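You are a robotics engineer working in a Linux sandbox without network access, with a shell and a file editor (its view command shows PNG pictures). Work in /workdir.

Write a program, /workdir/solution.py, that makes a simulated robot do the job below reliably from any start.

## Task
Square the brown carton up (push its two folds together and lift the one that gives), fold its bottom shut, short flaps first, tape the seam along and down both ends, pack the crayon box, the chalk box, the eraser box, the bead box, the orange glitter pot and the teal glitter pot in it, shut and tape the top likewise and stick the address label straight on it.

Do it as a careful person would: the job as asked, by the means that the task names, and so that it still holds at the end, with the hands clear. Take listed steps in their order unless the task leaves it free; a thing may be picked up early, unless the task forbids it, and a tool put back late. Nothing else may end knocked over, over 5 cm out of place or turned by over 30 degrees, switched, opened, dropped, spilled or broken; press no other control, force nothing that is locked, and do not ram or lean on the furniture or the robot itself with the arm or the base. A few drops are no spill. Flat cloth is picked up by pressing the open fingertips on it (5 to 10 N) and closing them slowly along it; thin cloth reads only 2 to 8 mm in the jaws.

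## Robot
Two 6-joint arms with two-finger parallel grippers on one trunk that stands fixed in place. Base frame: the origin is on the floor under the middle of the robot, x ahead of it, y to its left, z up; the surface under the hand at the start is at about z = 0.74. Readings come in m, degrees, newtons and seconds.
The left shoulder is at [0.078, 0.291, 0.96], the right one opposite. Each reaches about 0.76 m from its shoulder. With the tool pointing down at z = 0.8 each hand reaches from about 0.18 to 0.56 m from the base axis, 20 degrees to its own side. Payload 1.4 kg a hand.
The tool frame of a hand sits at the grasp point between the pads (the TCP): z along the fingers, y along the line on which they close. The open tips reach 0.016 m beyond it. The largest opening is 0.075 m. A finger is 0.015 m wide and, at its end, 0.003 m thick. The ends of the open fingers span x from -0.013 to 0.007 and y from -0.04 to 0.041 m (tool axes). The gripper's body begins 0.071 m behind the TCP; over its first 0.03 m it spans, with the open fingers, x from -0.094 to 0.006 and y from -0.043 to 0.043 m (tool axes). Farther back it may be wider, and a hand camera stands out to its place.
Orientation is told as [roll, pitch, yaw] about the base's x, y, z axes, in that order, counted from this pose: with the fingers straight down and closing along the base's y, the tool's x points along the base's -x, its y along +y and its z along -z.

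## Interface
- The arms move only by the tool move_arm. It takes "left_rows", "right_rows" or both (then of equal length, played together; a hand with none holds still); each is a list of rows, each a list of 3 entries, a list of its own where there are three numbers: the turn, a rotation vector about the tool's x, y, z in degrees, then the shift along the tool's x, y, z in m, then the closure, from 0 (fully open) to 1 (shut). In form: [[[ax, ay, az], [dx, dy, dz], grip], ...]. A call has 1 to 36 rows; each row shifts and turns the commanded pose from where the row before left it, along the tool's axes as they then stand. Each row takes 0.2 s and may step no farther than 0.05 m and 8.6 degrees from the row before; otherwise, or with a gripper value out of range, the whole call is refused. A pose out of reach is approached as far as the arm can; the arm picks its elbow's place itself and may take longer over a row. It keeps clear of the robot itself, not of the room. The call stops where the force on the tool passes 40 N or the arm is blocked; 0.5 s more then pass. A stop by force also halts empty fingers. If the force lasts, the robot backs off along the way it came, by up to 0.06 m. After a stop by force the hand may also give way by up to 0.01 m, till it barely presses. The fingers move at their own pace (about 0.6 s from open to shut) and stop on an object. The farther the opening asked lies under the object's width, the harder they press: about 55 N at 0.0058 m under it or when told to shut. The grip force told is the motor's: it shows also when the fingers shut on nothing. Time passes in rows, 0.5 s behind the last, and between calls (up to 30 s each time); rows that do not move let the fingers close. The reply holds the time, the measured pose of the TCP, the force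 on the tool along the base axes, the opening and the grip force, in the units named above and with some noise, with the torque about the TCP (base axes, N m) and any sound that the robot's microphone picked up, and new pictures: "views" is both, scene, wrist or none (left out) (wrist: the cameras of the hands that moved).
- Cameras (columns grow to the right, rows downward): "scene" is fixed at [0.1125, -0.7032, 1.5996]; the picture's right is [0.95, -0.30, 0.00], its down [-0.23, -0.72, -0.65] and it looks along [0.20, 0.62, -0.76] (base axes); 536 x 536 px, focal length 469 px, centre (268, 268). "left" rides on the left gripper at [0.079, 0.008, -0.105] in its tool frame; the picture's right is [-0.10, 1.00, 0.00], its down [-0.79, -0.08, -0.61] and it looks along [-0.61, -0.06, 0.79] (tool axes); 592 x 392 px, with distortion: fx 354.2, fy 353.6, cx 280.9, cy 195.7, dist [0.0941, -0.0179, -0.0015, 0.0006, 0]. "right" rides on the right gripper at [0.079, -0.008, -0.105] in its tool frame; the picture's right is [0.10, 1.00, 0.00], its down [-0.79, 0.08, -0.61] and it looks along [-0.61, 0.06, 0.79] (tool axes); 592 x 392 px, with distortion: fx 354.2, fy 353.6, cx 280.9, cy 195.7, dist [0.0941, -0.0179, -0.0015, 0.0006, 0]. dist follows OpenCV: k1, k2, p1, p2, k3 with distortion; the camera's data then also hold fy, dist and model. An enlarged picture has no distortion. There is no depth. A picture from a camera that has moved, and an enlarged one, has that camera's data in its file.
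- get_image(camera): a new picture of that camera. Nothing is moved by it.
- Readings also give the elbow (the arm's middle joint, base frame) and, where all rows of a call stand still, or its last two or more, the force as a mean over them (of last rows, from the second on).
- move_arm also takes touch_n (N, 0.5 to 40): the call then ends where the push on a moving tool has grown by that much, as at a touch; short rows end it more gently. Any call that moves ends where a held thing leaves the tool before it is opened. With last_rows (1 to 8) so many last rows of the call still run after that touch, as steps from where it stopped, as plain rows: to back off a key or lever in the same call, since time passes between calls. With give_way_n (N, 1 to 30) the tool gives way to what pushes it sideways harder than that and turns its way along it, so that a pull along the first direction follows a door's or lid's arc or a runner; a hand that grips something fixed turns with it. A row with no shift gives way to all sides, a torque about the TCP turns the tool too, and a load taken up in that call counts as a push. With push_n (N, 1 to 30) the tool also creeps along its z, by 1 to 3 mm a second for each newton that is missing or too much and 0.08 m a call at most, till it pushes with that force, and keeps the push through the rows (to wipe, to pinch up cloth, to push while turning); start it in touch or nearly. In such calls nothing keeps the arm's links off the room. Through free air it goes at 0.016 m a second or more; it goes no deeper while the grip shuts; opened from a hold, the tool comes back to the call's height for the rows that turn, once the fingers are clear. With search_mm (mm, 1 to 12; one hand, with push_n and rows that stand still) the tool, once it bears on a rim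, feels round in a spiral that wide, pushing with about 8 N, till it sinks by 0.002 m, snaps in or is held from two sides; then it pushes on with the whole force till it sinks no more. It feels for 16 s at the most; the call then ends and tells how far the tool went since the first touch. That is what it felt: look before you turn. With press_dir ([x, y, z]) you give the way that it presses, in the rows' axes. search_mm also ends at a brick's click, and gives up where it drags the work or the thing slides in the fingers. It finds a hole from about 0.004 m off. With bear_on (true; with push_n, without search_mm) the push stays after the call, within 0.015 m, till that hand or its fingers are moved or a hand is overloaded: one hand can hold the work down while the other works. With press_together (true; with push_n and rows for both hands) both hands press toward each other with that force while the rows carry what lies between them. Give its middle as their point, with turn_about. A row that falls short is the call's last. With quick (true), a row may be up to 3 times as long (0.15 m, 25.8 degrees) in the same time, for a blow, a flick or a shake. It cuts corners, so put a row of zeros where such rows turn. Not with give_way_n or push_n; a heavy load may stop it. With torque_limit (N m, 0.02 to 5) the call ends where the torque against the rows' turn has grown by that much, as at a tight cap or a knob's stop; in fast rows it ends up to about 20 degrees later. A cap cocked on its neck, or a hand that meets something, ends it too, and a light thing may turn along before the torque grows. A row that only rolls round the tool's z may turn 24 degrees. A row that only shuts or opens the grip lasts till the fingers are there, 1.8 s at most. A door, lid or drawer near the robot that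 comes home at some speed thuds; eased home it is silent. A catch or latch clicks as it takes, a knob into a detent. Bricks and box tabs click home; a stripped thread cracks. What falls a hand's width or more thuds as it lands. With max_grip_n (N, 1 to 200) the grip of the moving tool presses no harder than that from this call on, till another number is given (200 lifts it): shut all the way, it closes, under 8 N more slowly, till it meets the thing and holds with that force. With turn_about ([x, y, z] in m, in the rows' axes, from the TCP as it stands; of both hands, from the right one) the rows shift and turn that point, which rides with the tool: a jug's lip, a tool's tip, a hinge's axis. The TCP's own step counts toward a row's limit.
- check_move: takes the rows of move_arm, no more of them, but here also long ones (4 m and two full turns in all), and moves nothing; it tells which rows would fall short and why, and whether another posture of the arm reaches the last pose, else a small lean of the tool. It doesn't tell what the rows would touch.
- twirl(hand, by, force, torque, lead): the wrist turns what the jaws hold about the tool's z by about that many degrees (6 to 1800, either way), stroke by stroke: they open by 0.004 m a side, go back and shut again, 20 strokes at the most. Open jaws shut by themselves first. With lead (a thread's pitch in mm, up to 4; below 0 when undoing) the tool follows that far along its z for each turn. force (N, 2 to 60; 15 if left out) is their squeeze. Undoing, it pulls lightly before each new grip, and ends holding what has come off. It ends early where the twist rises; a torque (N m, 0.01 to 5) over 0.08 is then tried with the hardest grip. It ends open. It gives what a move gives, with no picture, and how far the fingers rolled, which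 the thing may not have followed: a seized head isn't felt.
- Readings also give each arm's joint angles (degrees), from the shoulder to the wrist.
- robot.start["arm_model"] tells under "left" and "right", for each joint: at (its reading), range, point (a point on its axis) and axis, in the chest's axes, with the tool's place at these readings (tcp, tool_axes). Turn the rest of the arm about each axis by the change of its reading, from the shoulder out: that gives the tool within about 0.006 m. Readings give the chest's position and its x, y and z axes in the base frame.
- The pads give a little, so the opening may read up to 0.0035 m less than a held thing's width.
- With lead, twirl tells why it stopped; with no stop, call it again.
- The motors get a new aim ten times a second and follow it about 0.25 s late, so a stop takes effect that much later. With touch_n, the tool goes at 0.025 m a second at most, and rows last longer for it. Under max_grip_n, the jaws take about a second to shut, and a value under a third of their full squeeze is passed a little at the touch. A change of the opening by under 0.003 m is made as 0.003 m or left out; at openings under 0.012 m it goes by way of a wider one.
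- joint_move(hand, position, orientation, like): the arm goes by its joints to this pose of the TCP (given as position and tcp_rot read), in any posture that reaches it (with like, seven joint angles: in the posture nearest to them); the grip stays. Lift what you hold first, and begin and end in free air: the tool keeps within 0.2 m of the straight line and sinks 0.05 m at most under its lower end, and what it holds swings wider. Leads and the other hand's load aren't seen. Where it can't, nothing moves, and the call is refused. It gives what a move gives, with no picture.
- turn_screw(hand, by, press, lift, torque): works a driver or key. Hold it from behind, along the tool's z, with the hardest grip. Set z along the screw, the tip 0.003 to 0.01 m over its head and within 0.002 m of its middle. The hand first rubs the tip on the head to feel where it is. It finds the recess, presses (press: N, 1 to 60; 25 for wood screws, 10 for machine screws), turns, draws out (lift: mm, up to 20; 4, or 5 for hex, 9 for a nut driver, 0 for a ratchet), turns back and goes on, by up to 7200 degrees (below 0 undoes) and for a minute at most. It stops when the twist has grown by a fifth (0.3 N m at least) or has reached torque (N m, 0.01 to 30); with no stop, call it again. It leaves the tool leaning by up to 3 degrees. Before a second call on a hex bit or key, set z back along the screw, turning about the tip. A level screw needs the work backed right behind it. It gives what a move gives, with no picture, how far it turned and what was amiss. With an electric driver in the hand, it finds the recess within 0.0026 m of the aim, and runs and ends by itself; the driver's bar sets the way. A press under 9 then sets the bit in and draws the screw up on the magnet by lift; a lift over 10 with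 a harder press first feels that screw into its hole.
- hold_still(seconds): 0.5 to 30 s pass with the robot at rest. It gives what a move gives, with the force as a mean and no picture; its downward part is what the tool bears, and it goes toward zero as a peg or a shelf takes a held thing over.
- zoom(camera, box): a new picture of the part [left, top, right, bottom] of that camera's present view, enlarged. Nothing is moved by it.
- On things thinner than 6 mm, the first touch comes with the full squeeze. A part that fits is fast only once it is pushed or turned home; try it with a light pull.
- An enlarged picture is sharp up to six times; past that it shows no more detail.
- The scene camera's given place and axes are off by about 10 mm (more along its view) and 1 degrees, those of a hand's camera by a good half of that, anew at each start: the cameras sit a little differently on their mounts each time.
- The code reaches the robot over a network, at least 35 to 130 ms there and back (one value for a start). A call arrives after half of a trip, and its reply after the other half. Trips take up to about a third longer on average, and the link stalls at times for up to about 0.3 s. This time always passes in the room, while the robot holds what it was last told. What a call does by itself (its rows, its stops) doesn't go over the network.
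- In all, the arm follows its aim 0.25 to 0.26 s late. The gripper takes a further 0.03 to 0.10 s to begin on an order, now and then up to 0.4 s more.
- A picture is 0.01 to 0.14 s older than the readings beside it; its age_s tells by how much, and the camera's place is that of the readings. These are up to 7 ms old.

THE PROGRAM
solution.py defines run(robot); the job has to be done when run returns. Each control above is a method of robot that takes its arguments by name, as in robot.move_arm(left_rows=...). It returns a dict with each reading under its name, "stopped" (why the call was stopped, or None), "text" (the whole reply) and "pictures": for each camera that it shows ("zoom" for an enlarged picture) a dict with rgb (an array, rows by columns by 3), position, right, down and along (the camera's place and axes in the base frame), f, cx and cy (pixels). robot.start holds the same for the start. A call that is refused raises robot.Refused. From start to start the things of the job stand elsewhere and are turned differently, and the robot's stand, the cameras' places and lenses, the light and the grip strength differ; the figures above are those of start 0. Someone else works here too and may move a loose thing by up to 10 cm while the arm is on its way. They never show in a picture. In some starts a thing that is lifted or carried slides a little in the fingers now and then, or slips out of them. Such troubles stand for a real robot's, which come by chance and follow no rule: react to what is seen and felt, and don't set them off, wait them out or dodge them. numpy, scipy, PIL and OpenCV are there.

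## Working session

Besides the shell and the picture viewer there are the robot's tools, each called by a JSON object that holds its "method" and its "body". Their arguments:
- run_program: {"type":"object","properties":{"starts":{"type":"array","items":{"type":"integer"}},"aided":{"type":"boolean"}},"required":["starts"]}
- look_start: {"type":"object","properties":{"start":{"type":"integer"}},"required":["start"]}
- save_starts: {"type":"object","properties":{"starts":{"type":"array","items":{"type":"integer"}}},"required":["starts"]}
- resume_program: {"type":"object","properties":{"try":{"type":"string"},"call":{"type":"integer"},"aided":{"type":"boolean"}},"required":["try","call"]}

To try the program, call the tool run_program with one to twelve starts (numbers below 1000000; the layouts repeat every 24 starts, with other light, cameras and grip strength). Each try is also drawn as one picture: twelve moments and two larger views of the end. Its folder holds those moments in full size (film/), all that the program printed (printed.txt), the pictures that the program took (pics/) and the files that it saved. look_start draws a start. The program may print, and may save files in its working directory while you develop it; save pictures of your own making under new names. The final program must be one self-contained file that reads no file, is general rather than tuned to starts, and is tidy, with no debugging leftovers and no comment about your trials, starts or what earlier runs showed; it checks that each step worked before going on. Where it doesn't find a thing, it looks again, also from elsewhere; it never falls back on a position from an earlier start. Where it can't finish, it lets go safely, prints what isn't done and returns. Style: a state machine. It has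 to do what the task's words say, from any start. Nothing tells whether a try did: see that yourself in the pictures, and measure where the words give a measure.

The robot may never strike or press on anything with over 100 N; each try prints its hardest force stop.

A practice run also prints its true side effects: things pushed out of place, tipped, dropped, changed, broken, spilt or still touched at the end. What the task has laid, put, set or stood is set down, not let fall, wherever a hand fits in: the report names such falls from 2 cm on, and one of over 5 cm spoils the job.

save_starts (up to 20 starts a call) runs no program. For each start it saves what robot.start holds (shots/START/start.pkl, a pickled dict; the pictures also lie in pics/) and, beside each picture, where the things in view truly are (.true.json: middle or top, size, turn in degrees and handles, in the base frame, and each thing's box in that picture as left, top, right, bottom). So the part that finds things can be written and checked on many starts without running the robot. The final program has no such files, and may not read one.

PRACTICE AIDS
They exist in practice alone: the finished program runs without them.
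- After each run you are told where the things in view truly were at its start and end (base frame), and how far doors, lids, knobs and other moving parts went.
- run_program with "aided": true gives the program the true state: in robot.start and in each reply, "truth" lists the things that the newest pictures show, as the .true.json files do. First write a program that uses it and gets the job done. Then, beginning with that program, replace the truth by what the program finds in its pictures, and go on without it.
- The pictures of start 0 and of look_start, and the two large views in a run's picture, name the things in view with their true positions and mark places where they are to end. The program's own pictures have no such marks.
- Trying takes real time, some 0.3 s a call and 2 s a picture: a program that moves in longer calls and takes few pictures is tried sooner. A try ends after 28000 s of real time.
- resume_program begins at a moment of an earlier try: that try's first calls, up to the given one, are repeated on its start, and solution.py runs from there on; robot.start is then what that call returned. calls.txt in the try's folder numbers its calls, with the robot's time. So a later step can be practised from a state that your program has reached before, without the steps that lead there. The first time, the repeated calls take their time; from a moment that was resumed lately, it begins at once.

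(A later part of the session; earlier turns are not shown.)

```bash
cd /workdir && ls runs/140_start73 | grep -v "^ck_\|^d[0-9]\|^s0" | head -30; sed -n 1008,1018p runs/140_start73/calls.txt | cut -c1-300; sed -n 1,60p src/b_arm.py; sed -n 2180,2183p solution.py
```

```text
calls.txt
film
film.png
log.txt
pics
printed.txt
s1003_tape_right.jpg
s1006_feeder0.jpg
s1012_trouble.jpg
s1019_feeder0.jpg
s1024_feeder0.jpg
s1029_feeder0.jpg
s1033_feeder0.jpg
s1037_feeder0.jpg
s1041_feeder0.jpg
s1045_feeder0.jpg
s1046_trouble.jpg
s1050_feeder0.jpg
s1055_feeder0.jpg
s1059_feeder0.jpg
s1063_feeder0.jpg
s1067_feeder0.jpg
s1071_feeder0.jpg
s1075_feeder0.jpg
s1076_trouble.jpg
s1080_feeder0.jpg
s1085_feeder0.jpg
s1089_feeder0.jpg
s1093_feeder0.jpg
s1097_feeder0.jpg
1008 1817.7 s move_arm
1009 1819.1 s move_arm
1010 1820.0 s move_arm
1011 1821.0 s move_arm
1012 1821.1 s zoom
1013 1821.9 s move_arm
1014 1822.6 s move_arm
1015 1824.2 s move_arm
1016 1824.9 s joint_move
1017 1828.9 s move_arm
1018 1833.6 s move_arm

# ---------------------------------------------------------------- the arms

DOWN = np.diag([-1.0, 1.0, -1.0])
TIP = vec(-0.003, 0, 0.016)
WIDEST = 0.075
LIMITS = vec((-148, 173), (-88, 118), (2, 175), (-88, 88), (2, 178), (-118, 118))
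FRICTION = vec(0.25, 1.05, 0.9, 1.05, 0.95, 0.9)
WIND_UP = 0.075
STIFFNESS = np.radians(vec(80, 80, 80, 10, 10, 10))

# An arm's errors: joint zeros, shift and tilt of its foot, sag of four joints under their load,
# shift and tilt of its camera. The usual values, and how far they may lie from them.
USUAL_ERRORS = vec(0, 0, .3, 1.2, .8, 0, .006, 0, 0, 0, -.8, 0, .06, .04, .45, .9, 0, 0, 0, 0, 0, 0)
ERROR_SPREAD = vec(.3, .8, .6, 1.5, 1.5, 6, .006, .005, .005, .5, .6, .3, .06, .08, .2, .4,
                   .005, .005, .005, .45, .45, .45)

# Balls that cover the hand, in the tool's axes: x, y, z, radius.
FINGER_BALLS = vec((-.003, .002, .008, .008), (-.002, .004, -.008, .008), (-.017, .004, -.009, .008),
                   (-.005, .008, -.026, .011), (-.029, .007, -.028, .011), (-.008, .012, -.05, .014),
                   (-.042, .011, -.045, .013), (-.063, .011, -.055, .012), (-.082, .011, -.061, .011))
TIP_BALLS = [9, 10, 11, 18, 19, 20]
PALM_BALLS = vec(*[(x, y, -.086, .017) for x in (-.009, -.044, -.079) for y in (-.031, 0, .031)],
                 (-.044, 0, -.125, .036), (-.082, 0, -.118, .018), (.018, 0, -.122, .011),
                 (.046, 0, -.12, .011), (.082, 0, -.116, .021))


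def chain(hand, q):
    """Tool places, tool axes, points along the links and joint loads for rows of joint angles."""
    s = SIDE[hand]
    q = np.atleast_2d(q)[:, :, None]
    out = cos(q[:, 0]) * X - s * sin(q[:, 0]) * Y
    across = np.cross(Z, out)

    def pitched(angle):
        return cos(angle) * out - sin(angle) * Z, sin(angle) * out + cos(angle) * Z

    shoulder = vec(.06, .3 * s, .96) + .02 * out
    elbow = shoulder + .264 * pitched(q[:, 1])[1]
    ahead, above = pitched(q[:, 1] + q[:, 2] - 90)
    wrist = elbow + .245 * ahead + .06 * above
    link, up = pitched(q[:, 1] + q[:, 2] + q[:, 3] - 90)
    knuckle = wrist + .074 * link
    swing, roll = s * (q[:, 4] - 90), -s * q[:, 5]
    z = cos(swing) * link + sin(swing) * across
    side = cos(swing) * across - sin(swing) * link
    x = sin(roll) * side - cos(roll) * up
    p = knuckle + .1663 * z + .044 * x
    masses = [(1, 1.47, (shoulder + elbow) / 2), (2, .98, (elbow + wrist) / 2),
              (3, .47, .3 * wrist + .7 * knuckle), (4, 1.0, knuckle + .052 * z)]
    joints = [(1, shoulder, across), (2, elbow, across), (3, wrist, across), (4, knuckle, s * up)]
    loads = [sum((np.cross(middle - at, -9.81 * mass * Z) * axis).sum(1)
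                 for link_number, mass, middle in masses if link_number >= number)
             for number, at, axis in joints]
    links = [shoulder, elbow, elbow + .06 * above, wrist, knuckle, knuckle + .055 * up]
    return p, np.stack([x, np.cross(z, x), z], -1), np.stack(links, 1), np.stack(loads, 1)


def joint_angles(hand, pose):
    """The joint angles (elbow up) of one or many tool poses; beyond reach the elbow leaves its range."""
        body.move(right=on, speed=.05)
        body.settle("right")
        body.move(right=[1] * 4)
        body.move(right=drawn, speed=.04)
```

```bash
cd /workdir && ls runs/140_start73/pics | tail -5; ls runs/140_start73/pics | awk -F_ '$1>=1005 && $1<=1013' | head; cat dev/off.py; python3 dev/mont.py tmp/m.png 2 0.9 runs/140_start73/s1006_feeder0.jpg runs/140_start73/s1012_trouble.jpg runs/140_start73/s1019_feeder0.jpg runs/140_start73/s1024_feeder0.jpg
```

```text
970_zoom.png
975_right.json
975_right.png
984_zoom.json
984_zoom.png
import sys,json,glob,pickle; sys.path.insert(0,'/workdir/tmp')
from lib import *
np.set_printoptions(precision=3, suppress=True, linewidth=200)
class FakeRobot:
    def __init__(s,n=12): s.start=pickle.load(open('/workdir/shots/%d/start.pkl'%n,'rb'))
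def fake_body():
    b=Body(FakeRobot())
    for h,a in b.arms.items(): a.q=a.aim=a.angles(PARK[h])
    return b
def truth(n):
    T={}
    for f in sorted(glob.glob('/workdir/shots/%d/pics/*.true.json'%n)):
        j=json.load(open(f))
        for t in (j['things'] if isinstance(j,dict) else j): T[t['name']]=t
    return T
def log(*a): print(*a)
def ints(v): return '(' + ','.join('%d' % round(x) for x in v) + ')'
import lib; lib.log=log
def why(b,h,poses,obstacles=(),width=None):
    out=[]
    for P in poses:
        q=b.arms[h].angles(P); m,r=b.arms[h].balls(q[None],width); s='j%s:%.0f'%(ints(q),room_in_joints(q))
        if len(obstacles):
            d=np.array([distance_to(o,m[0])-r for o in obstacles]); k=np.unravel_index(d.argmin(),d.shape); s+=' o%d b%d %.0f'%(k[0],k[1],1000*d.min())
        out.append(s)
    print('   ',' | '.join(out))
lib.ints=ints; lib.dbg=lib.arms=lambda *a,**k: None
EDGE={0:.18,1:.25,2:.20,3:.26,4:.33,5:.31,6:.30,7:.29,8:.27,9:.26,10:.27,11:.34,12:.24,13:.20,14:.30,15:.31,16:.22,17:.38,18:.31,19:.19,20:.30,21:.30,22:.2,23:.21}
def work_spot_of(n):
    x=float(np.clip(.47,EDGE[n]+.125,max(EDGE[n]+.30,.45))); return x,-.05-.5*max(x-.47,0),-38
def flat_truth(T):
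    if 'brown carton' in T: t=T['brown carton']; return level(*t['centre'][:2],TABLE,t['yaw'])@level(.0732,0,0,0)
    t=T['brown carton back wall']; return level(*t['centre'][:2],TABLE,heading(t['axis'])+90)@level(-.0765,0,0,0)
import zlib
def _unpack(o):
    if isinstance(o, dict): return {k: _unpack(v) for k, v in o.items()}
    if isinstance(o, list): return [_unpack(v) for v in o]
    if isinstance(o, tuple):
        if o[0] == '__nt__': return getattr(lib,o[1])(*_unpack(o[2]))
        if o[0] == '__t__': return tuple(_unpack(o[1]))
        x = object.__new__(getattr(lib,o[1])); x.__dict__.update(_unpack(o[2])); return x
    return o
def load_job(path):
    calls, packed, truth = pickle.loads(zlib.decompress(open(glob.glob('/workdir/runs/'+path+'*')[0],'rb').read()))
    job=_unpack(packed); b=job.eyes.body=job.body; b.left,b.right=b.arms['left'],b.arms['right']; return job
```

View /workdir/tmp/m.png

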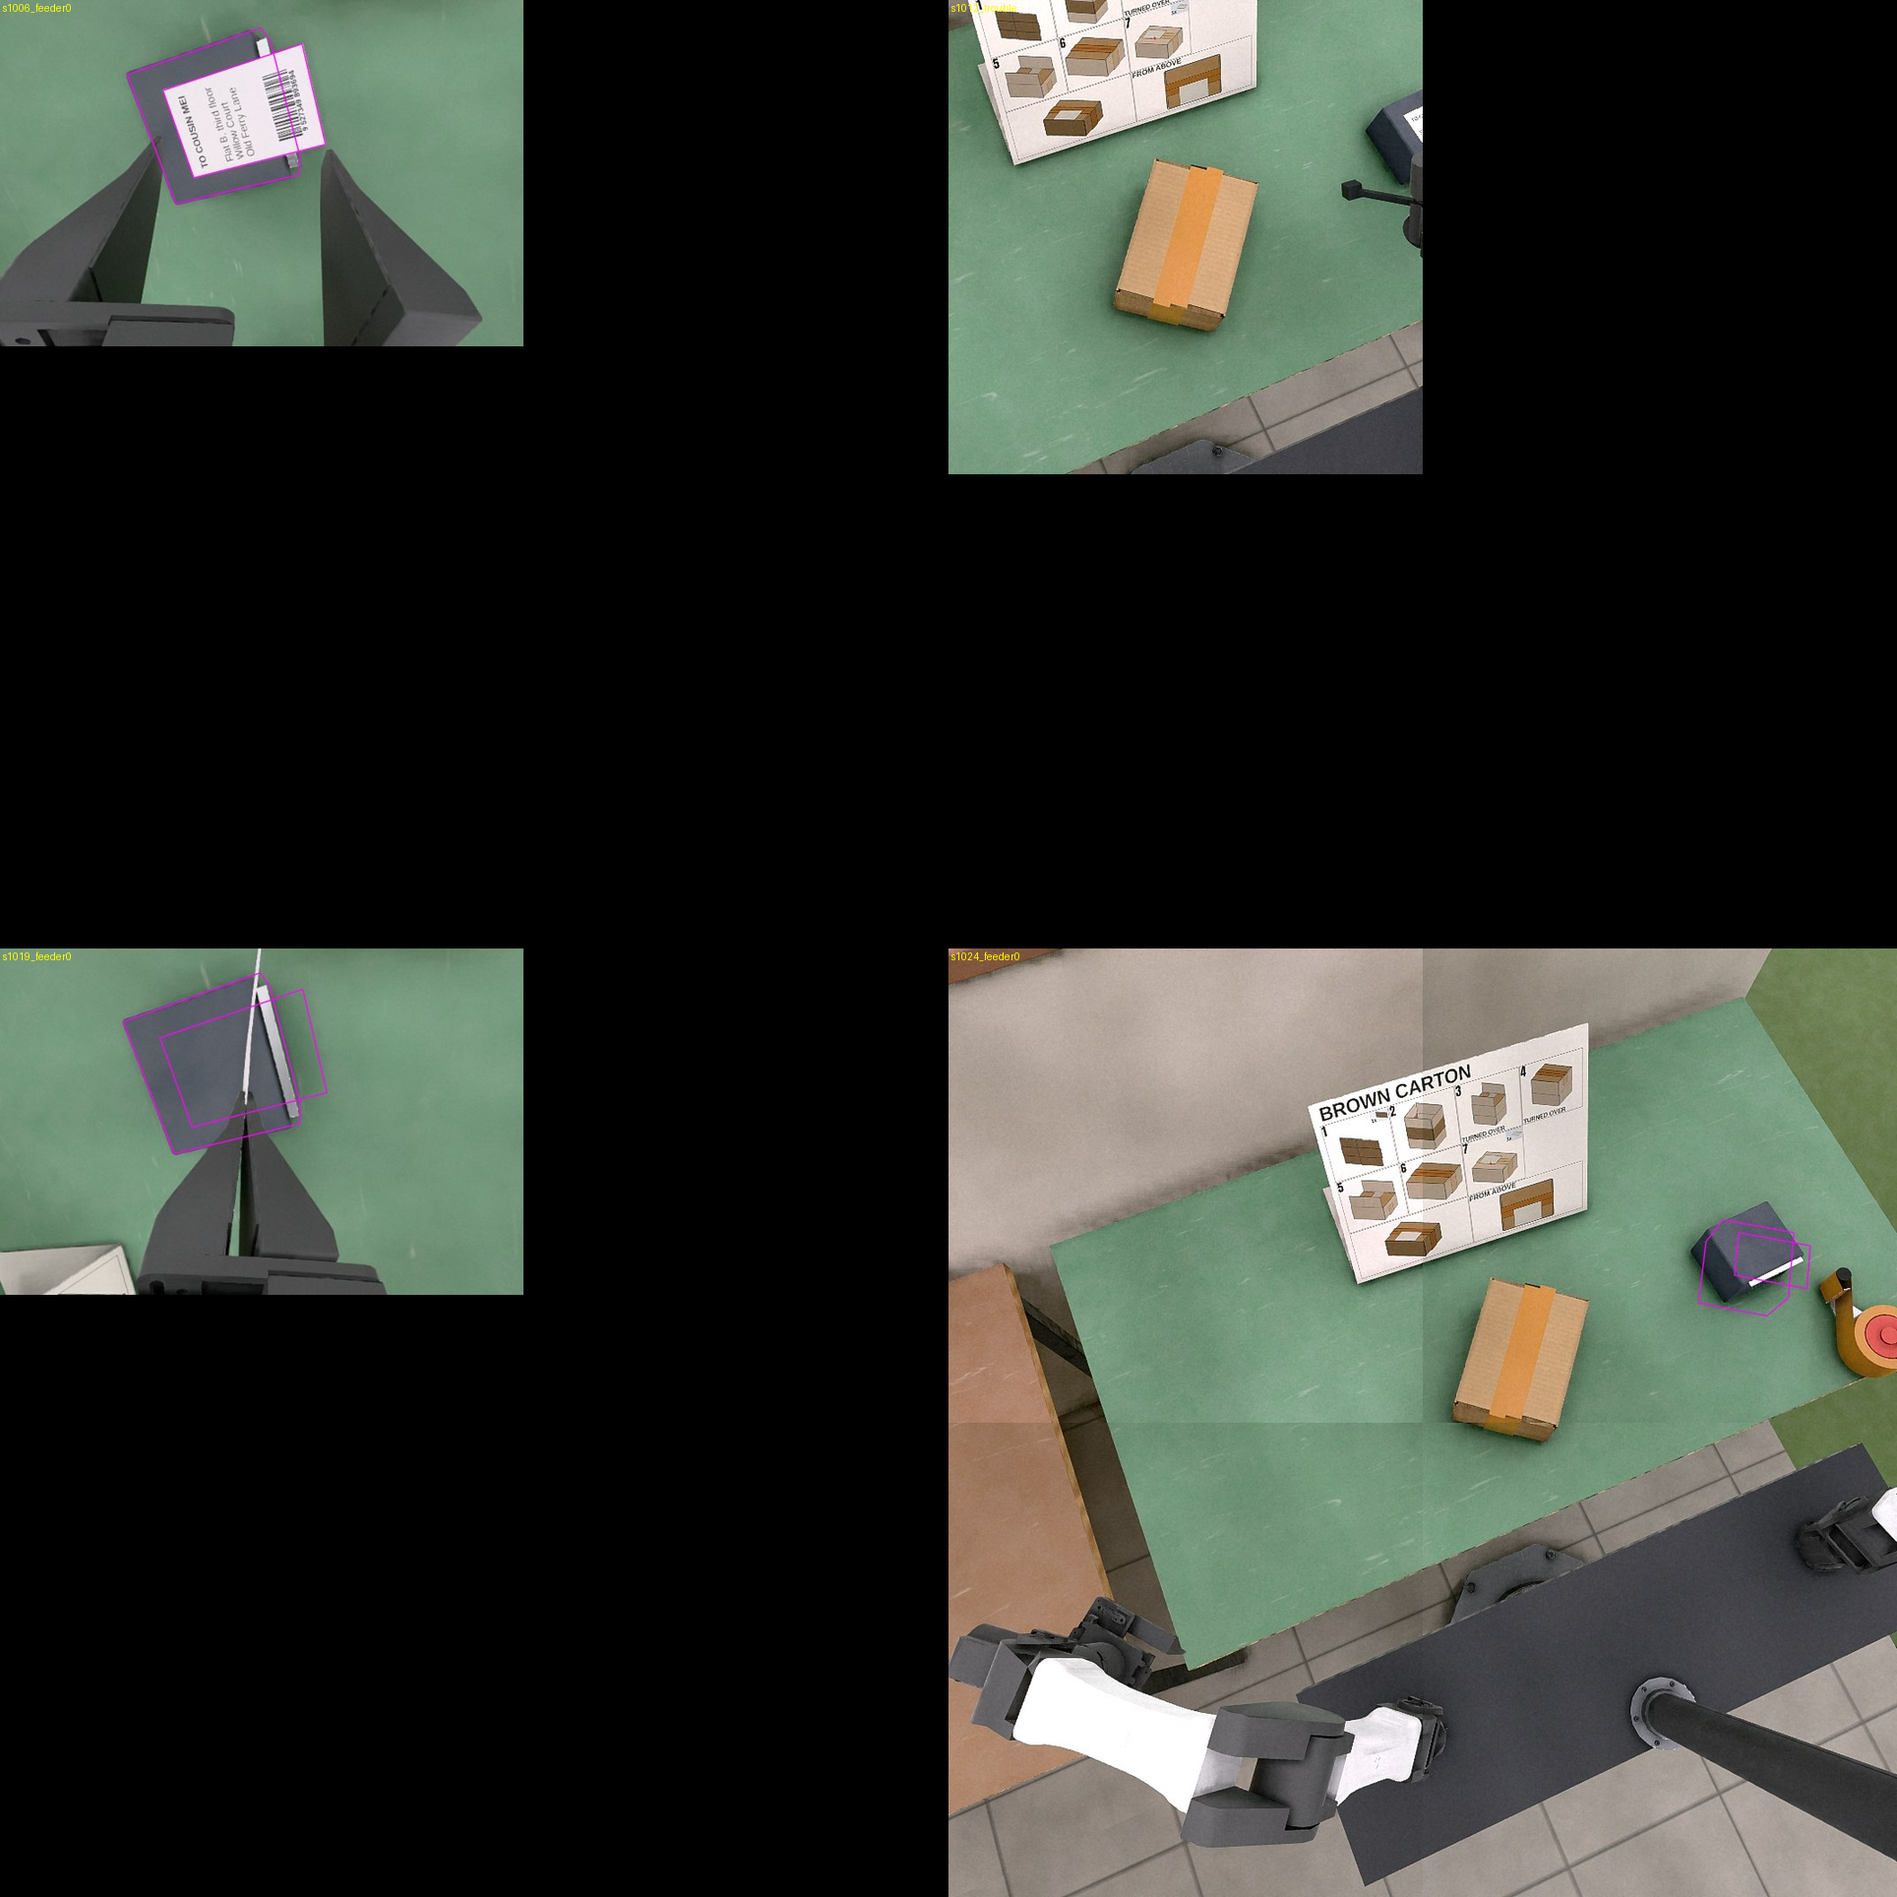

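```bash
cd /workdir && cat src/*.py > tmp/lib.py && cd dev && cat > t70.py <<'E'
from off import *
for run,ck in (('140_start73','ck_1017'),('140_start88','ck_1051'),('140_start89','ck_1044'),('140_start94','ck_1075')):
    job=load_job(run+'/'+ck); b=job.body; b.random=np.random.default_rng(1)
    F=job.eyes.places['feeder'].shifted(.075*Z)
    L=Labelling(b,F,job.carton)
    why(b,'right',L.way,[feeder_under(F)],.03)
    m,r=b.right.balls(b.right.angles(L.way[1])[None],.03)
    print(np.c_[1000*F.local(m[0][[9,10,11,18,19,20]]),1000*(distance_to(feeder_under(F),m[0])-r)[[9,10,11,18,19,20]]].round())
E
python3 t70.py; grep -n "1011\|1010" ../runs/140_start73/log.txt | cut -c1-420
```

```text
  label (np.float64(31.850356734362336), (-60, 1), (40, 10), (180, 40, 0))
    j(-1,24,147,-30,147,104):14 o0 b9 14 | j(-7,26,145,-37,143,97):17 o0 b9 10 | j(-7,20,149,-36,143,96):13 o0 b9 32 | j(-7,1,138,-6,143,97):21 o0 b18 98
[[-37.  25.  16.  10.]
 [-39.  39.  24.  18.]
 [-50.  32.  32.  29.]
 [-58.  31.  -9.  17.]
 [-63.  45.  -4.  22.]
 [-74.  39.   3.  34.]]
  label (np.float64(37.19888666234468), (20, -1), (10, 38), (0, 30, 0))
    j(-88,49,114,62,32,97):20 o0 b18 41 | j(-82,46,119,53,29,106):12 o0 b9 13 | j(-86,44,118,61,31,100):18 o0 b9 34 | j(-83,26,117,74,29,105):13 o0 b9 96
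[[-54. -23. -10.  13.]
 [-68. -29.  -5.  27.]
 [-76. -19. -13.  35.]
 [-50.  -2.  16.  16.]
 [-63.  -6.  24.  31.]
 [-71.   5.  17.  34.]]
  label (np.float64(39.50204574517085), (-60, 1), (40, 20), (180, 30, 10))
    j(8,17,147,-25,136,105):13 o0 b9 12 | j(2,20,145,-29,133,99):17 o0 b9 10 | j(1,14,149,-28,132,97):13 o0 b9 32 | j(2,-2,136,1,133,99):19 o0 b18 99
[[-36.  22.  17.  10.]
 [-37.  34.  26.  20.]
 [-49.  28.  33.  30.]
 [-57.  33.  -8.  16.]
 [-60.  47.  -1.  19.]
 [-72.  41.   6.  32.]]
  label (np.float64(63.060206729200814), (20, -1), (40, 0), (0, 30, 0))
    j(-40,16,151,-33,58,-106):11 o0 b18 31 | j(-36,19,146,-34,61,-103):15 o0 b18 12 | j(-37,12,150,-30,61,-104):12 o0 b18 35 | j(-36,-4,137,-2,61,-103):15 o0 b9 100
[[-62. -13.  -8.  21.]
 [-74. -20.  -0.  33.]
 [-79.  -6.   3.  38.]
 [-40. -13.  18.  12.]
 [-50. -20.  29.  26.]
 [-55.  -6.  33.  32.]]
466:  #1011 t1821 move_arm !! stopped in row 2 (right hand): the force on the tool passed its limit at 40 N (the readings are from after the stop); the commanded pose is now the measured one stopped in row 2 (right hand): the force on the tool passed its limit at 40 N (the readings are from after the stop); the commanded pose is now the measured one
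467:#1011 t1821 trouble l (242,562,929) e(0,0,-5) r(1,0,0) f(-1,0,3) w75 F1 L(10,-9,10) | r (444,-461,835) e(0,0,0) r(0,0,0) f(0,0,0) w0 F2 L(0,0,0)
```

```bash
cd /workdir && W=170 dev/r.sh 140_start79 | head -30; cat src/e_flat.py
```

```text
== find_carton #0 t0 wall 0
   #21 flat (511,30) -84.7
   #25 card (699,139) -2 o0.76 c1.24 s0.74 
== calibrate #25 t45 wall 40
   #110 flat (510,31) -84.6
== calibrate #111 t185 wall 160
   #196 flat (509,30) -84.6
== calibrate #197 t332 wall 273
   #282 flat (515,30) -84.0
== calibrate #283 t468 wall 389
   #368 flat (509,30) -84.4
== calibrate #369 t611 wall 502
end #369 t611 wall 502 ['square the carton up', 'fold the bottom shut and tape it', 'pack the crayon box', 'pack the chalk box', 'pack the eraser box', 'pack the bead box


# ---------------------------------------------------------------- the flat carton and the calibration

# The flat carton's frame: x from the fold that stays to the fold that gives, y toward its top flaps.
LOW, HIGH = .007, .0123
FLAT_RIM = strokes([segment for s in (1, -1) for segment in (
    ((-.172, s * .1173, LOW), (-.04, s * .1173, HIGH), (0, s, 0), 10),
    ((-.02, s * .1213, HIGH), (.172, s * .1213, HIGH), (0, s, 0), 12),
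    ((-.1763, s * .052, LOW), (-.1763, s * .11, LOW), (-1, 0, 0), 5),
    ((.1763, s * .054, HIGH), (.1763, s * .114, HIGH), (1, 0, 0), 5),
    ((s * .1795, -.036, (LOW, HIGH)[s > 0]), (s * .1795, .036, (LOW, HIGH)[s > 0]), (s, 0, 0), 5))])
FLAT_SLITS = strokes([((x, s * .054, HIGH), (x, s * .11, HIGH), (out, 0, 0), 5)
                      for s in (1, -1) for x, out in ((-.0327, 1), (-.0276, -1))])


def board_on_table(inner, near_inner, near_outer, outer):
    drop = near_inner[..., 0] - near_outer[..., 0]
    return np.where(is_board(inner) & is_table(outer) & (drop > 5), drop, 0)


def board_at_slit(inner, near_inner, near_outer, outer):
    drop = near_inner[..., 0] - near_outer[..., 0]
    return np.where(is_board(inner) & (near_outer[..., 0] < .75 * inner[..., 0]) & (drop > 12), drop, 0)


def flat_edges(camera, flat, reach, slits=True):
    parts = []
    for (points, along, outward), judge in [(FLAT_RIM, board_on_table), (FLAT_SLITS, board_at_slit)][:1 + slits]:
        found, pixels, normals = find_edges(camera, flat @ points, along @ flat.R.T, outward @ flat.R.T,
                                            reach, judge)
        parts.append((points[found], pixels[found], normals[found]))
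    return Edges(*(np.vstack(column) for column in zip(*parts)))


def aligned_on_flat(camera, flat, first_reach=45):
    """The flat carton's edges in a picture whose camera may be off by several degrees."""
    def varied(x):
        return camera.placed(Pose(camera.pose.p + x[:3] * .01, from_rotvec(x[3:] * 4) @ camera.pose.R))

    x = np.zeros(6)
    for reach in (first_reach, first_reach / 2, 12, 6, 3, 3):
        edges = flat_edges(varied(x), flat, reach, slits=reach < 7)
        if len(edges.points) < 20:
            return None
        x = least_squares(lambda x: np.r_[edge_misfit(varied(x), edges, flat), x * reach / 12], x,
                          loss="soft_l1", f_scale=max(reach / 8, .4)).x
    return edges if np.median(np.abs(edge_misfit(varied(x), edges, flat))) < .7 else None


def spot_flat(camera):
    """Roughly where the flat carton lies in a picture, or None."""
    step = .005
    points = grid((.05, -.55), (.95, .65), step, TABLE + HIGH)
    pixels = camera.project(points)
    colours = camera.sample(pixels, camera.smooth(1.0))
    evidence = (is_board(colours).astype(np.float32) - is_table(colours)) * camera.shows(pixels)
    offsets = grid((-.25, -.25), (.2501, .2501), step, 0)
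    scores = []
    for yaw in range(0, 180, 3):
        beyond = (np.abs(offsets @ rot(Z, yaw))[..., :2] - vec(.178, .119)).max(-1)
        shape = np.where(beyond < 0, 1, np.where(beyond < .02, -.6, 0)).astype(np.float32)
        scores.append(cv2.filter2D(evidence, -1, shape / (beyond < 0).sum(), borderType=cv2.BORDER_CONSTANT))
    turn, row, column = np.unravel_index(np.argmax(scores), np.shape(scores))
    if np.max(scores) < .6:
        return None
    return level(*points[row, column, :2], TABLE, 3.0 * turn)


def facing_of_flat(camera, flat):
    """The flat carton's frame, turned round if its slits lie toward the other end; None if unseen."""
    counts = []
    both = [flat, flat @ level(0, 0, 0, 180)]
    for frame in both:
        edges = aligned_on_flat(camera, frame, 24)
        counts.append(0 if edges is None else int((np.abs(edges.points[:, 0] + .03) < .004).sum()))
    return both[int(np.argmax(counts))] if max(counts) >= min(counts) + 3 else None


def flat_from_edges(cameras, flat):
    """The flat carton's frame as calibrated cameras see it, or None if they don't agree on it."""
    x = np.zeros(3)

    def varied(x):
        return flat @ level(x[0], x[1], 0, x[2] * 300)

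    for reach in (25, 12, 5, 3):
        edges = [flat_edges(camera, varied(x), reach, slits=reach < 7) for camera in cameras]
        points = np.abs(np.vstack([e.points for e in edges]))
        if (points[:, 0] > .175).sum() < 6 or (points[:, 1] > .116).sum() < 12:
            return None
        fit = least_squares(lambda x: np.concatenate([edge_misfit(camera, e, varied(x))
                                                      for camera, e in zip(cameras, edges)] + [x * 20]),
                            x, loss="soft_l1", f_scale=max(reach / 8, .5))
        x = fit.x
    return varied(x) if np.median(np.abs(fit.fun)) < 1.5 else None


def calibration_poses(body, hand, flat, count):
    """Reachable poses, as unlike each other as may be, from which the camera sees the carton."""
    arm, random = body.arms[hand], body.random
    obstacles = body.outlines
    poses = []
    for _ in range(3000):
        R = (rot(Z, random.uniform(-150, 150)) @ rot(Y, random.uniform(-80, 30)) @ rot(X, random.uniform(-35, 35))
             @ DOWN @ rot(Z, random.uniform(-180, 180)))
        pose = body.viewpoint(hand, flat @ vec(0, 0, HIGH), random.uniform(.28, .44), R)
        if (R @ arm.mount.R)[2, 2] < -.65 and arm.room(pose) > 10 and pose.p[0] > .24 and len(poses) < 150:
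            if body.clearance(hand, arm.angles(pose), obstacles, body.other(hand).q)[0] > .04:
                poses.append(pose)
    q = np.array([arm.angles(pose) for pose in poses]) * vec(1.5, 1, 1, 1, 1, .6)
    chosen = [0]
    while len(chosen) < min(count, len(poses)):
        chosen.append(int(np.linalg.norm(q[:, None] - q[chosen], axis=-1).min(1).argmax()))
    order, at = [], arm.aim * vec(1.5, 1, 1, 1, 1, .6)
    while chosen:
        order.append(min(chosen, key=lambda k: norm(q[k] - at)))
        chosen.remove(order[-1])
        at = q[order[-1]]
    return [poses[k] for k in order]


def fingertips(cameras):
    """The pixels of both open fingertips, from what stays dark in all pictures of a hand's camera."""
    brightest = cv2.GaussianBlur(np.percentile([c.rgb.max(-1) for c in cameras], 80, axis=0), (0, 0), .6)
    fine = cv2.resize(brightest, None, fx=4, fy=4, interpolation=cv2.INTER_LINEAR) < 115
    labels, _ = ndimage.label(fine)
    rows, columns = np.nonzero(np.isin(labels, labels[-20][fine[-20]]))
    tips = []
    for side in (columns < 4 * cameras[0].c[0], columns > 4 * cameras[0].c[0]):
        if not side.any():
            return None
        top = side & (rows < rows[side].min() + 12)
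        tips.append((columns[top].mean(), rows[side].min()))
    return (np.array(tips) + .5) / 4 - .5


Sighting = namedtuple("Sighting", "q camera edges")


def calibrate(body, flat, sightings, scene):
    """Fit the errors of both arms and of the scene camera, and the carton's place, to all edges seen.

    Returns the carton's frame and the usual misfit in pixels."""
    def unpack(x):
        errors = {hand: USUAL_ERRORS + ERROR_SPREAD * x[22 * k:22 * k + 22] for k, hand in enumerate(HANDS)}
        return errors, BASE.turned(from_rotvec(x[47:50]), body.scene.pose.p).shifted(.01 * x[44:47]), \
            flat @ level(.05 * x[50], .05 * x[51], 0, 10 * x[52])

    tips = {hand: fingertips([s.camera for s in seen]) for hand, seen in sightings.items()}

    def misfits(x):
        errors, scene_error, frame = unpack(x)
        parts = [.5 * edge_misfit(s.camera.placed(scene_error @ s.camera.pose), s.edges, frame) for s in scene]
        for hand, seen in sightings.items():
            mount, e = body.arms[hand].mount, errors[hand]
            eye = Pose(mount.p + e[16:19], from_rotvec(e[19:22]) @ mount.R)
            p, R, _ = true_chain(hand, np.array([s.q for s in seen]), e)
            parts += [edge_misfit(s.camera.placed(Pose(p[k], R[k]) @ eye), s.edges, frame) for k, s in enumerate(seen)]
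            if tips[hand] is not None:
                corners = vec((.005, -.0389, .016), (.005, .0389, .016))
                parts.append(np.tile((seen[0].camera.placed(eye).project(corners) - tips[hand]).ravel(), 8))
        return parts

    x = np.zeros(53)
    for scale in (8.0, 1.0):
        x = least_squares(lambda x: np.concatenate([np.arcsinh(m / scale) * scale / 2.5 for m in misfits(x)] + [x]),
                          x, max_nfev=20).x
    errors, body.scene_error, frame = unpack(x)
    for hand in HANDS:
        body.arms[hand].errors = errors[hand]
    return frame, [float(np.median(np.abs(m))) for m in misfits(x)]
```

```bash
cd /workdir && ls runs/140_start79/pics | head -100 | tr '\n' ' '; cat src/c_cam.py
```

```text
000_left.json 000_left.png 000_right.json 000_right.png 000_scene.json 000_scene.png 007_zoom.json 007_zoom.png 008_zoom.json 008_zoom.png 009_zoom.json 009_zoom.png 010_zoom.json 010_zoom.png 014_left.json 014_left.png 020_right.json 020_right.png 026_left.json 026_left.png 029_zoom.json 029_zoom.png 030_zoom.json 030_zoom.png 031_zoom.json 031_zoom.png 032_zoom.json 032_zoom.png 036_left.json 036_left.png 039_left.json 039_left.png 043_left.json 043_left.png 047_left.json 047_left.png 051_left.json 051_left.png 055_left.json 055_left.png 058_left.json 058_left.png 062_left.json 062_left.png 065_left.json 065_left.png 069_left.json 069_left.png 072_left.json 072_left.png 078_right.json 078_right.png 081_right.json 081_right.png 085_right.json 085_right.png 088_right.json 088_right.png 092_right.json 092_right.png 095_right.json 095_right.png 099_right.json 099_right.png 103_right.json 103_right.png 106_right.json 106_right.png 109_right.json 109_right.png 113_right.json 113_right.png 115_zoom.json 115_zoom.png 116_zoom.json 116_zoom.png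 117_zoom.json 117_zoom.png 118_zoom.json 118_zoom.png 120_zoom.json 120_zoom.png 123_left.json 123_left.png 128_right.json 128_right.png 133_left.json 133_left.png 136_zoom.json 136_zoom.png 139_left.json 139_left.png 143_left.json 143_left.png 146_left.json 146_left.png 149_left.json 149_left.png 153_left.json 153_left.png 
# ---------------------------------------------------------------- pictures

TABLE_GREEN = vec(115, 150, 122)


class Camera:
    """A picture with the pose and the lens of the camera that took it."""

    def __init__(self, picture):
        self.rgb = np.asarray(picture["rgb"], np.float32)
        turn = np.column_stack([picture["right"], picture["down"], picture["along"]])
        self.pose = Pose(np.array(picture["position"], float), Rotation.from_matrix(turn).as_matrix())
        self.f = vec(picture["f"], picture.get("fy", picture["f"]))
        self.c = vec(picture["cx"], picture["cy"]) - 0.5
        self.dist = np.array(picture.get("dist", np.zeros(5)), float)
        self.clear = np.ones(self.rgb.shape[:2], np.uint8)

    def placed(self, pose):
        other = object.__new__(Camera)
        other.__dict__.update(self.__dict__, pose=pose)
        return other

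    def bend(self, n):
        k1, k2, p1, p2, k3 = self.dist
        x, y = n[..., 0], n[..., 1]
        r2 = np.minimum(x * x + y * y, 2.0)
        k = 1 + r2 * (k1 + r2 * (k2 + r2 * k3))
        return np.stack([x * k + 2 * p1 * x * y + p2 * (r2 + 2 * x * x),
                         y * k + p1 * (r2 + 2 * y * y) + 2 * p2 * x * y], -1)

    def project(self, points):
        local = self.pose.local(points)
        return self.bend(local[..., :2] / np.maximum(local[..., 2:], 1e-3)) * self.f + self.c

    def rays(self, pixels):
        goal = (np.asarray(pixels, float) - self.c) / self.f
        n = goal.copy()
        for _ in range(6):
            n += goal - self.bend(n)
        return np.concatenate([n, np.ones_like(n[..., :1])], -1) @ self.pose.R.T

    def at_height(self, pixels, z):
        d = self.rays(pixels)
        return self.pose.p + d * ((z - self.pose.p[2]) / d[..., 2:])

    def shows(self, pixels, border=2):
        rows, columns = self.rgb.shape[:2]
        u, v = pixels[..., 0], pixels[..., 1]
        return (u > border) & (u < columns - 1 - border) & (v > border) & (v < rows - 1 - border)

    def sample(self, pixels, image=None):
        image = np.asarray(self.rgb if image is None else image, np.float32)
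        grid = np.clip(pixels, -1e4, 1e4).astype(np.float32)
        flat = grid.ndim == 2
        grid = grid[None] if flat else grid
        values = cv2.remap(image, grid[..., 0], grid[..., 1], cv2.INTER_LINEAR,
                           borderMode=cv2.BORDER_REPLICATE)
        return values[0] if flat else values

    def smooth(self, sigma=0.7):
        return cv2.GaussianBlur(self.rgb, (0, 0), sigma)

    def hide(self, middles, radii):
        """Mark what these balls cover as unseen."""
        depths = self.pose.local(middles)[:, 2]
        for pixel, depth, radius in zip(self.project(middles), depths, radii):
            if depth > radius + .025:
                cv2.circle(self.clear, (int(pixel[0]), int(pixel[1])), int(self.f[0] * radius / depth), 0, -1)

    def confine(self, corners):
        """Mark what lies beyond an outline on the table as unseen."""
        rows, columns = self.clear.shape
        pixels = np.stack(np.meshgrid(np.arange(1.5, columns, 4), np.arange(1.5, rows, 4)), -1)
        within = (inside(corners, self.at_height(pixels, TABLE)) > 0) & (self.rays(pixels)[..., 2] < 0)
        self.clear &= cv2.resize(within.astype(np.uint8), (columns, rows), interpolation=cv2.INTER_NEAREST)
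        return self

    def colours(self, points):
        """The colours at points, and which of them are seen."""
        pixels = self.project(points)
        seen = self.shows(pixels) & (self.pose.local(points)[..., 2] > .02) & (self.sample(pixels, self.clear) > .5)
        return self.sample(pixels, self.smooth(.6)), seen


def hsv(rgb):
    """Hue in degrees, saturation from 0 to 1 and value from 0 to 255."""
    pixels = np.asarray(rgb, np.float32)
    converted = cv2.cvtColor(pixels.reshape(1, -1, 3), cv2.COLOR_RGB2HSV).reshape(pixels.shape)
    return converted[..., 0], converted[..., 1], converted[..., 2]


def coloured(rgb, hues, saturations, values=(0, 999)):
    h, s, v = hsv(rgb)
    return (((h - hues[0]) % 360 <= hues[1] - hues[0]) & (s >= saturations[0]) & (s <= saturations[1])
            & (v >= values[0]) & (v <= values[1]))


def is_table(rgb):
    return coloured(rgb, (100, 170), (.11, .45), (35, 999))


def is_board(rgb):
    return coloured(rgb, (20, 46), (.25, .56), (110, 999))


def colour_gains(rgb, before=None):
    """The gains that give the table its usual green. Those from before stay where too little of it shows."""
    table = coloured(rgb, (98, 178), (.13, .4), (70, 999))
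    if table.mean() < .08:
        return before
    gains = TABLE_GREEN / np.median(rgb[table], 0)
    return gains if before is None or table.mean() > .35 or np.ptp(np.log(gains / before)) < .12 else before


def grid(low, high, step, z):
    """Points on a level plane: rows run along x, columns along y."""
    x, y = np.meshgrid(np.arange(low[0], high[0], step), np.arange(low[1], high[1], step), indexing="ij")
    return np.stack([x, y, np.full_like(x, z)], -1)


Edges = namedtuple("Edges", "points pixels normals")


def find_edges(camera, points, along, outward, reach, judge):
    """Where a model's edge points really lie in a picture, sought across the edge.

    `judge(inner, near_inner, near_outer, outer)` gets the colours on both sides of each place and
    rates it. Returns which points were found, their pixels and the edges' normals in the picture.
    """
    pixels = camera.project(points)
    tangents = camera.project(points + along * 1e-3) - pixels
    normals = tangents[:, ::-1] * vec(-1, 1) / (np.linalg.norm(tangents, axis=1, keepdims=True) + 1e-9)
    normals *= np.sign(((camera.project(points + outward * 1e-3) - pixels) * normals).sum(1))[:, None]
    offsets = np.arange(-reach - 4, reach + 4.01, 0.5)
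    spots = pixels[:, None] + offsets[None, :, None] * normals[:, None]
    colours = camera.sample(spots, camera.smooth())
    rating = judge(colours[:, :-16], colours[:, 7:-9], colours[:, 9:-7], colours[:, 16:])
    rating = np.where(camera.shows(spots[:, 8:-8], 5), rating, 0)
    rows = np.arange(len(points))
    best = rating.argmax(1)
    found = (rating[rows, best] > 0) & (best > 0) & (best < rating.shape[1] - 1)
    best = np.clip(best, 1, rating.shape[1] - 2)
    a, b, c = (rating[rows, best + k] for k in (-1, 0, 1))
    between = np.clip(.5 * (a - c) / np.minimum(a - 2 * b + c, -1e-6), -.5, .5)
    return found, pixels + (offsets[8:-8][best] + .5 * between)[:, None] * normals, normals


def edge_misfit(camera, edges, frame=BASE):
    return ((camera.project(frame @ edges.points) - edges.pixels) * edges.normals).sum(1)


def strokes(segments):
    """Points, directions and outward directions along segments (start, end, outward, count)."""
    points = np.vstack([np.linspace(a, b, n) for a, b, _, n in segments])
    along = np.vstack([[unit(np.subtract(b, a))] * n for a, b, _, n in segments])
    return points, along, np.vstack([[out] * n for _, _, out, n in segments]).astype(float)
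```

```bash
cd /workdir && P=runs/140_start79/pics; python3 dev/mont.py tmp/m.png 4 0.5 $P/000_scene.png $P/120_zoom.png $P/136_zoom.png $P/036_left.png $P/047_left.png $P/062_left.png $P/078_right.png $P/088_right.png $P/099_right.png $P/106_right.png $P/123_left.png $P/128_right.png; cat $P/036_left.json | head -30 | tr -d '\n '
```

```text
{"position":[0.3429,0.2445,1.0731],"right":[-0.879,0.0106,-0.4767],"down":[0.1898,0.9249,-0.3294],"along":[0.4375,-0.38,-0.815],"f":354.2,"cx":280.9,"cy":195.7,"fy":353.6,"dist":[0.0941,-0.0179,-0.0015,0.0006,0],"model":"radial","age_s":0.035}
```

View /workdir/tmp/m.png

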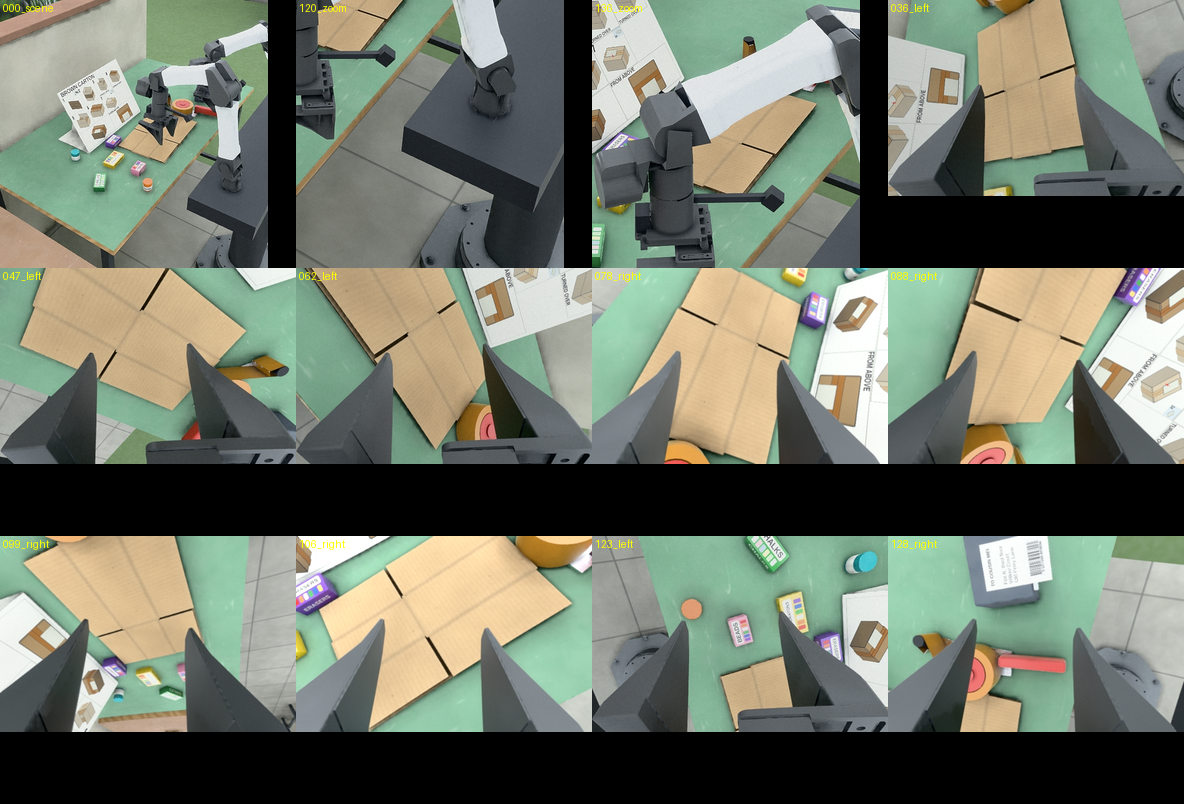

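```bash
cd /workdir && ls shots | tr '\n' ' '; grep -n "PARK" src/*.py | cut -c1-160; cd dev && cat > t71.py <<'E'
from off import *
import os
b=fake_body()
def hidden(eye,h,P,pts):
    m,r=b.arms[h].balls(b.arms[h].angles(P)[None],.075)
    return (np.linalg.norm(np.cross(unit(pts-eye)[:,None],m[0]-eye),axis=-1)<r+.01).any(1).mean()
work=grid((.3,-.2),(.66,.2),.02,.8).reshape(-1,3); goods=grid((.25,.1),(.75,.5),.02,.76).reshape(-1,3); gun=grid((.25,-.6),(.7,-.1),.02,.76).reshape(-1,3)
for n in range(24):
    if not os.path.exists('/workdir/shots/%d/start.pkl'%n): print(n,'none'); continue
    s=pickle.load(open('/workdir/shots/%d/start.pkl'%n,'rb')); c=Camera(s['pictures']['scene'])
    print(n,c.pose.p,c.pose.R[:,2],int(c.f[0]),' '.join('%s %s'%(h,ints([100*hidden(c.pose.p,h,PARK[h],p) for p in (work,goods,gun)])) for h in HANDS))
E
python3 t71.py
```

```text
0 1 10 11 12 13 14 15 16 17 18 19 2 20 21 22 23 3 4 5 6 7 8 9 src/d_body.py:7:PARK = {"left": Pose(vec(.24, .56, .95), rot(Z, 40) @ DOWN), "right": Pose(vec(.13, -.6, .95), rot(Z, -62) @ DOWN)}
src/d_body.py:364:            if norm(self.arms[hand].aimed.p - PARK[hand].p) > .03:
src/d_body.py:365:                self.travel(hand, PARK[hand])
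0 [ 0.113 -0.703  1.6  ] [ 0.2    0.624 -0.756] 469 left (0,0,0) right (0,0,4)
1 [0.119 0.179 2.22 ] [ 0.175 -0.074 -0.982] 606 left (0,0,0) right (0,0,0)
2 [ 0.093 -0.381  2.131] [ 0.151  0.308 -0.939] 662 left (0,0,0) right (0,0,0)
3 [0.145 0.295 2.157] [ 0.272 -0.146 -0.951] 651 left (0,0,0) right (0,0,0)
4 [0.157 0.402 2.161] [ 0.174 -0.214 -0.961] 703 left (0,0,0) right (0,0,0)
5 [0.295 0.166 1.861] [ 0.115 -0.046 -0.992] 471 left (0,0,0) right (0,0,0)
6 [0.11  0.299 2.15 ] [ 0.204 -0.153 -0.967] 705 left (0,0,0) right (0,0,0)
7 [0.249 0.185 1.825] [ 0.253 -0.103 -0.962] 421 left (0,0,0) right (0,0,0)
8 [ 0.228 -0.079  1.895] [ 0.18   0.205 -0.962] 484 left (0,0,0) right (0,0,0)
9 [0.257 0.129 1.824] [ 0.151 -0.067 -0.986] 437 left (0,0,0) right (0,0,0)
10 [ 0.192 -0.332  2.168] [ 0.19   0.193 -0.963] 671 left (0,0,0) right (0,0,0)
11 [0.421 0.168 1.832] [ 0.118 -0.149 -0.982] 516 left (0,0,0) right (0,0,0)
12 [0.102 0.166 1.839] [ 0.32  -0.008 -0.947] 468 left (0,0,0) right (0,0,0)
13 [0.175 0.203 1.809] [ 0.242 -0.152 -0.958] 457 left (0,0,0) right (0,0,0)
14 [0.19  0.198 1.853] [ 0.282 -0.061 -0.957] 437 left (0,0,0) right (0,0,0)
15 [0.153 0.071 1.861] [ 0.306 -0.018 -0.952] 421 left (0,0,0) right (0,0,0)
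16 [0.222 0.243 1.846] [ 0.134 -0.169 -0.976] 439 left (0,0,0) right (0,0,0)
17 [0.234 0.342 2.222] [ 0.192 -0.139 -0.971] 653 left (0,0,0) right (0,0,0)
18 [0.303 0.147 1.909] [ 0.181 -0.006 -0.984] 416 left (0,0,0) right (0,0,0)
19 [0.042 0.38  2.118] [ 0.253 -0.237 -0.938] 736 left (0,4,0) right (0,0,0)
20 [0.303 0.159 1.872] [ 0.18  -0.048 -0.983] 479 left (0,0,0) right (0,0,0)
21 [ 0.303 -0.539  1.671] [ 0.177  0.521 -0.835] 428 left (0,0,0) right (0,0,0)
22 [ 0.004 -1.8    2.207] [ 0.197  0.764 -0.615] 736 left (0,0,0) right (0,0,6)
23 [0.104 0.197 2.187] [ 0.245 -0.065 -0.967] 601 left (0,0,0) right (0,0,0)
```

```bash
cd /workdir && python3 - <<'E'
import json,glob,re
S={}
for f in glob.glob('runs/*/pics/000_scene.json'):
    n=int(re.search(r'start(\d+)',f)[1]); j=json.load(open(f)); S[n]=j
for n in sorted(S):
    j=S[n]
    if n>23 and j['along'][2]>-.93: print(n,n%24,j['position'],j['along'],j['f'])
print(len([n for n in S if n>23]))
E
```

```text
79 7 [-0.2208, 1.2865, 1.8144] [0.4621, -0.6601, -0.5923] 736.3
87 15 [0.1919, 0.8183, 1.9991] [0.2353, -0.5087, -0.8282] 736.3
89 17 [0.3482, 0.8285, 1.5779] [0.1631, -0.6095, -0.7759] 542.1
94 22 [0.0378, -0.0322, 1.7946] [0.3933, 0.0178, -0.9192] 411.3
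30
```

{"method": "save_starts", "body": {"starts": [100,101,102,103,104,105,106,107,108,109,110,111,112,113,114,115,116,117,118,119]}}

```text
shots/100: start.pkl, pics/000_scene.true.json, pics/000_right.true.json, pics/000_left.true.json
shots/101: start.pkl, pics/000_scene.true.json, pics/000_right.true.json, pics/000_left.true.json
shots/102: start.pkl, pics/000_scene.true.json, pics/000_right.true.json, pics/000_left.true.json
shots/103: start.pkl, pics/000_scene.true.json, pics/000_right.true.json, pics/000_left.true.json
shots/104: start.pkl, pics/000_scene.true.json, pics/000_right.true.json, pics/000_left.true.json
shots/105: start.pkl, pics/000_scene.true.json, pics/000_right.true.json, pics/000_left.true.json
shots/106: start.pkl, pics/000_scene.true.json, pics/000_right.true.json, pics/000_left.true.json
shots/107: start.pkl, pics/000_scene.true.json, pics/000_right.true.json, pics/000_left.true.json
shots/108: start.pkl, pics/000_scene.true.json, pics/000_right.true.json, pics/000_left.true.json
shots/109: start.pkl, pics/000_scene.true.json, pics/000_right.true.json, pics/000_left.true.json
shots/110: start.pkl, pics/000_scene.true.json, pics/000_right.true.json, pics/000_left.true.json
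shots/111: start.pkl, pics/000_scene.true.json, pics/000_right.true.json, pics/000_left.true.json
shots/112: start.pkl, pics/000_scene.true.json, pics/000_right.true.json, pics/000_left.true.json
shots/113: start.pkl, pics/000_scene.true.json, pics/000_right.true.json, pics/000_left.true.json
shots/114: start.pkl, pics/000_scene.true.json, pics/000_right.true.json, pics/000_left.true.json
shots/115: start.pkl, pics/000_scene.true.json, pics/000_right.true.json, pics/000_left.true.json
shots/116: start.pkl, pics/000_scene.true.json, pics/000_right.true.json, pics/000_left.true.json
shots/117: start.pkl, pics/000_scene.true.json, pics/000_right.true.json, pics/000_left.true.json
shots/118: start.pkl, pics/000_scene.true.json, pics/000_right.true.json, pics/000_left.true.json
shots/119: start.pkl, pics/000_scene.true.json, pics/000_right.true.json, pics/000_left.true.json
```

{"method": "save_starts", "body": {"starts": [120,121,122,123,124,125,126,127,128,129,130,131,132,133,134,135,136,137,138,139]}}

```text
shots/120: start.pkl, pics/000_scene.true.json, pics/000_right.true.json, pics/000_left.true.json
shots/121: start.pkl, pics/000_scene.true.json, pics/000_right.true.json, pics/000_left.true.json
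shots/122: start.pkl, pics/000_scene.true.json, pics/000_right.true.json, pics/000_left.true.json
shots/123: start.pkl, pics/000_scene.true.json, pics/000_right.true.json, pics/000_left.true.json
shots/124: start.pkl, pics/000_scene.true.json, pics/000_right.true.json, pics/000_left.true.json
shots/125: start.pkl, pics/000_scene.true.json, pics/000_right.true.json, pics/000_left.true.json
shots/126: start.pkl, pics/000_scene.true.json, pics/000_right.true.json, pics/000_left.true.json
shots/127: start.pkl, pics/000_scene.true.json, pics/000_right.true.json, pics/000_left.true.json
shots/128: start.pkl, pics/000_scene.true.json, pics/000_right.true.json, pics/000_left.true.json
shots/129: start.pkl, pics/000_scene.true.json, pics/000_right.true.json, pics/000_left.true.json
shots/130: start.pkl, pics/000_scene.true.json, pics/000_right.true.json, pics/000_left.true.json
shots/131: start.pkl, pics/000_scene.true.json, pics/000_right.true.json, pics/000_left.true.json
shots/132: start.pkl, pics/000_scene.true.json, pics/000_right.true.json, pics/000_left.true.json
shots/133: start.pkl, pics/000_scene.true.json, pics/000_right.true.json, pics/000_left.true.json
shots/134: start.pkl, pics/000_scene.true.json, pics/000_right.true.json, pics/000_left.true.json
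shots/135: start.pkl, pics/000_scene.true.json, pics/000_right.true.json, pics/000_left.true.json
shots/136: start.pkl, pics/000_scene.true.json, pics/000_right.true.json, pics/000_left.true.json
shots/137: start.pkl, pics/000_scene.true.json, pics/000_right.true.json, pics/000_left.true.json
shots/138: start.pkl, pics/000_scene.true.json, pics/000_right.true.json, pics/000_left.true.json
shots/139: start.pkl, pics/000_scene.true.json, pics/000_right.true.json, pics/000_left.true.json
```

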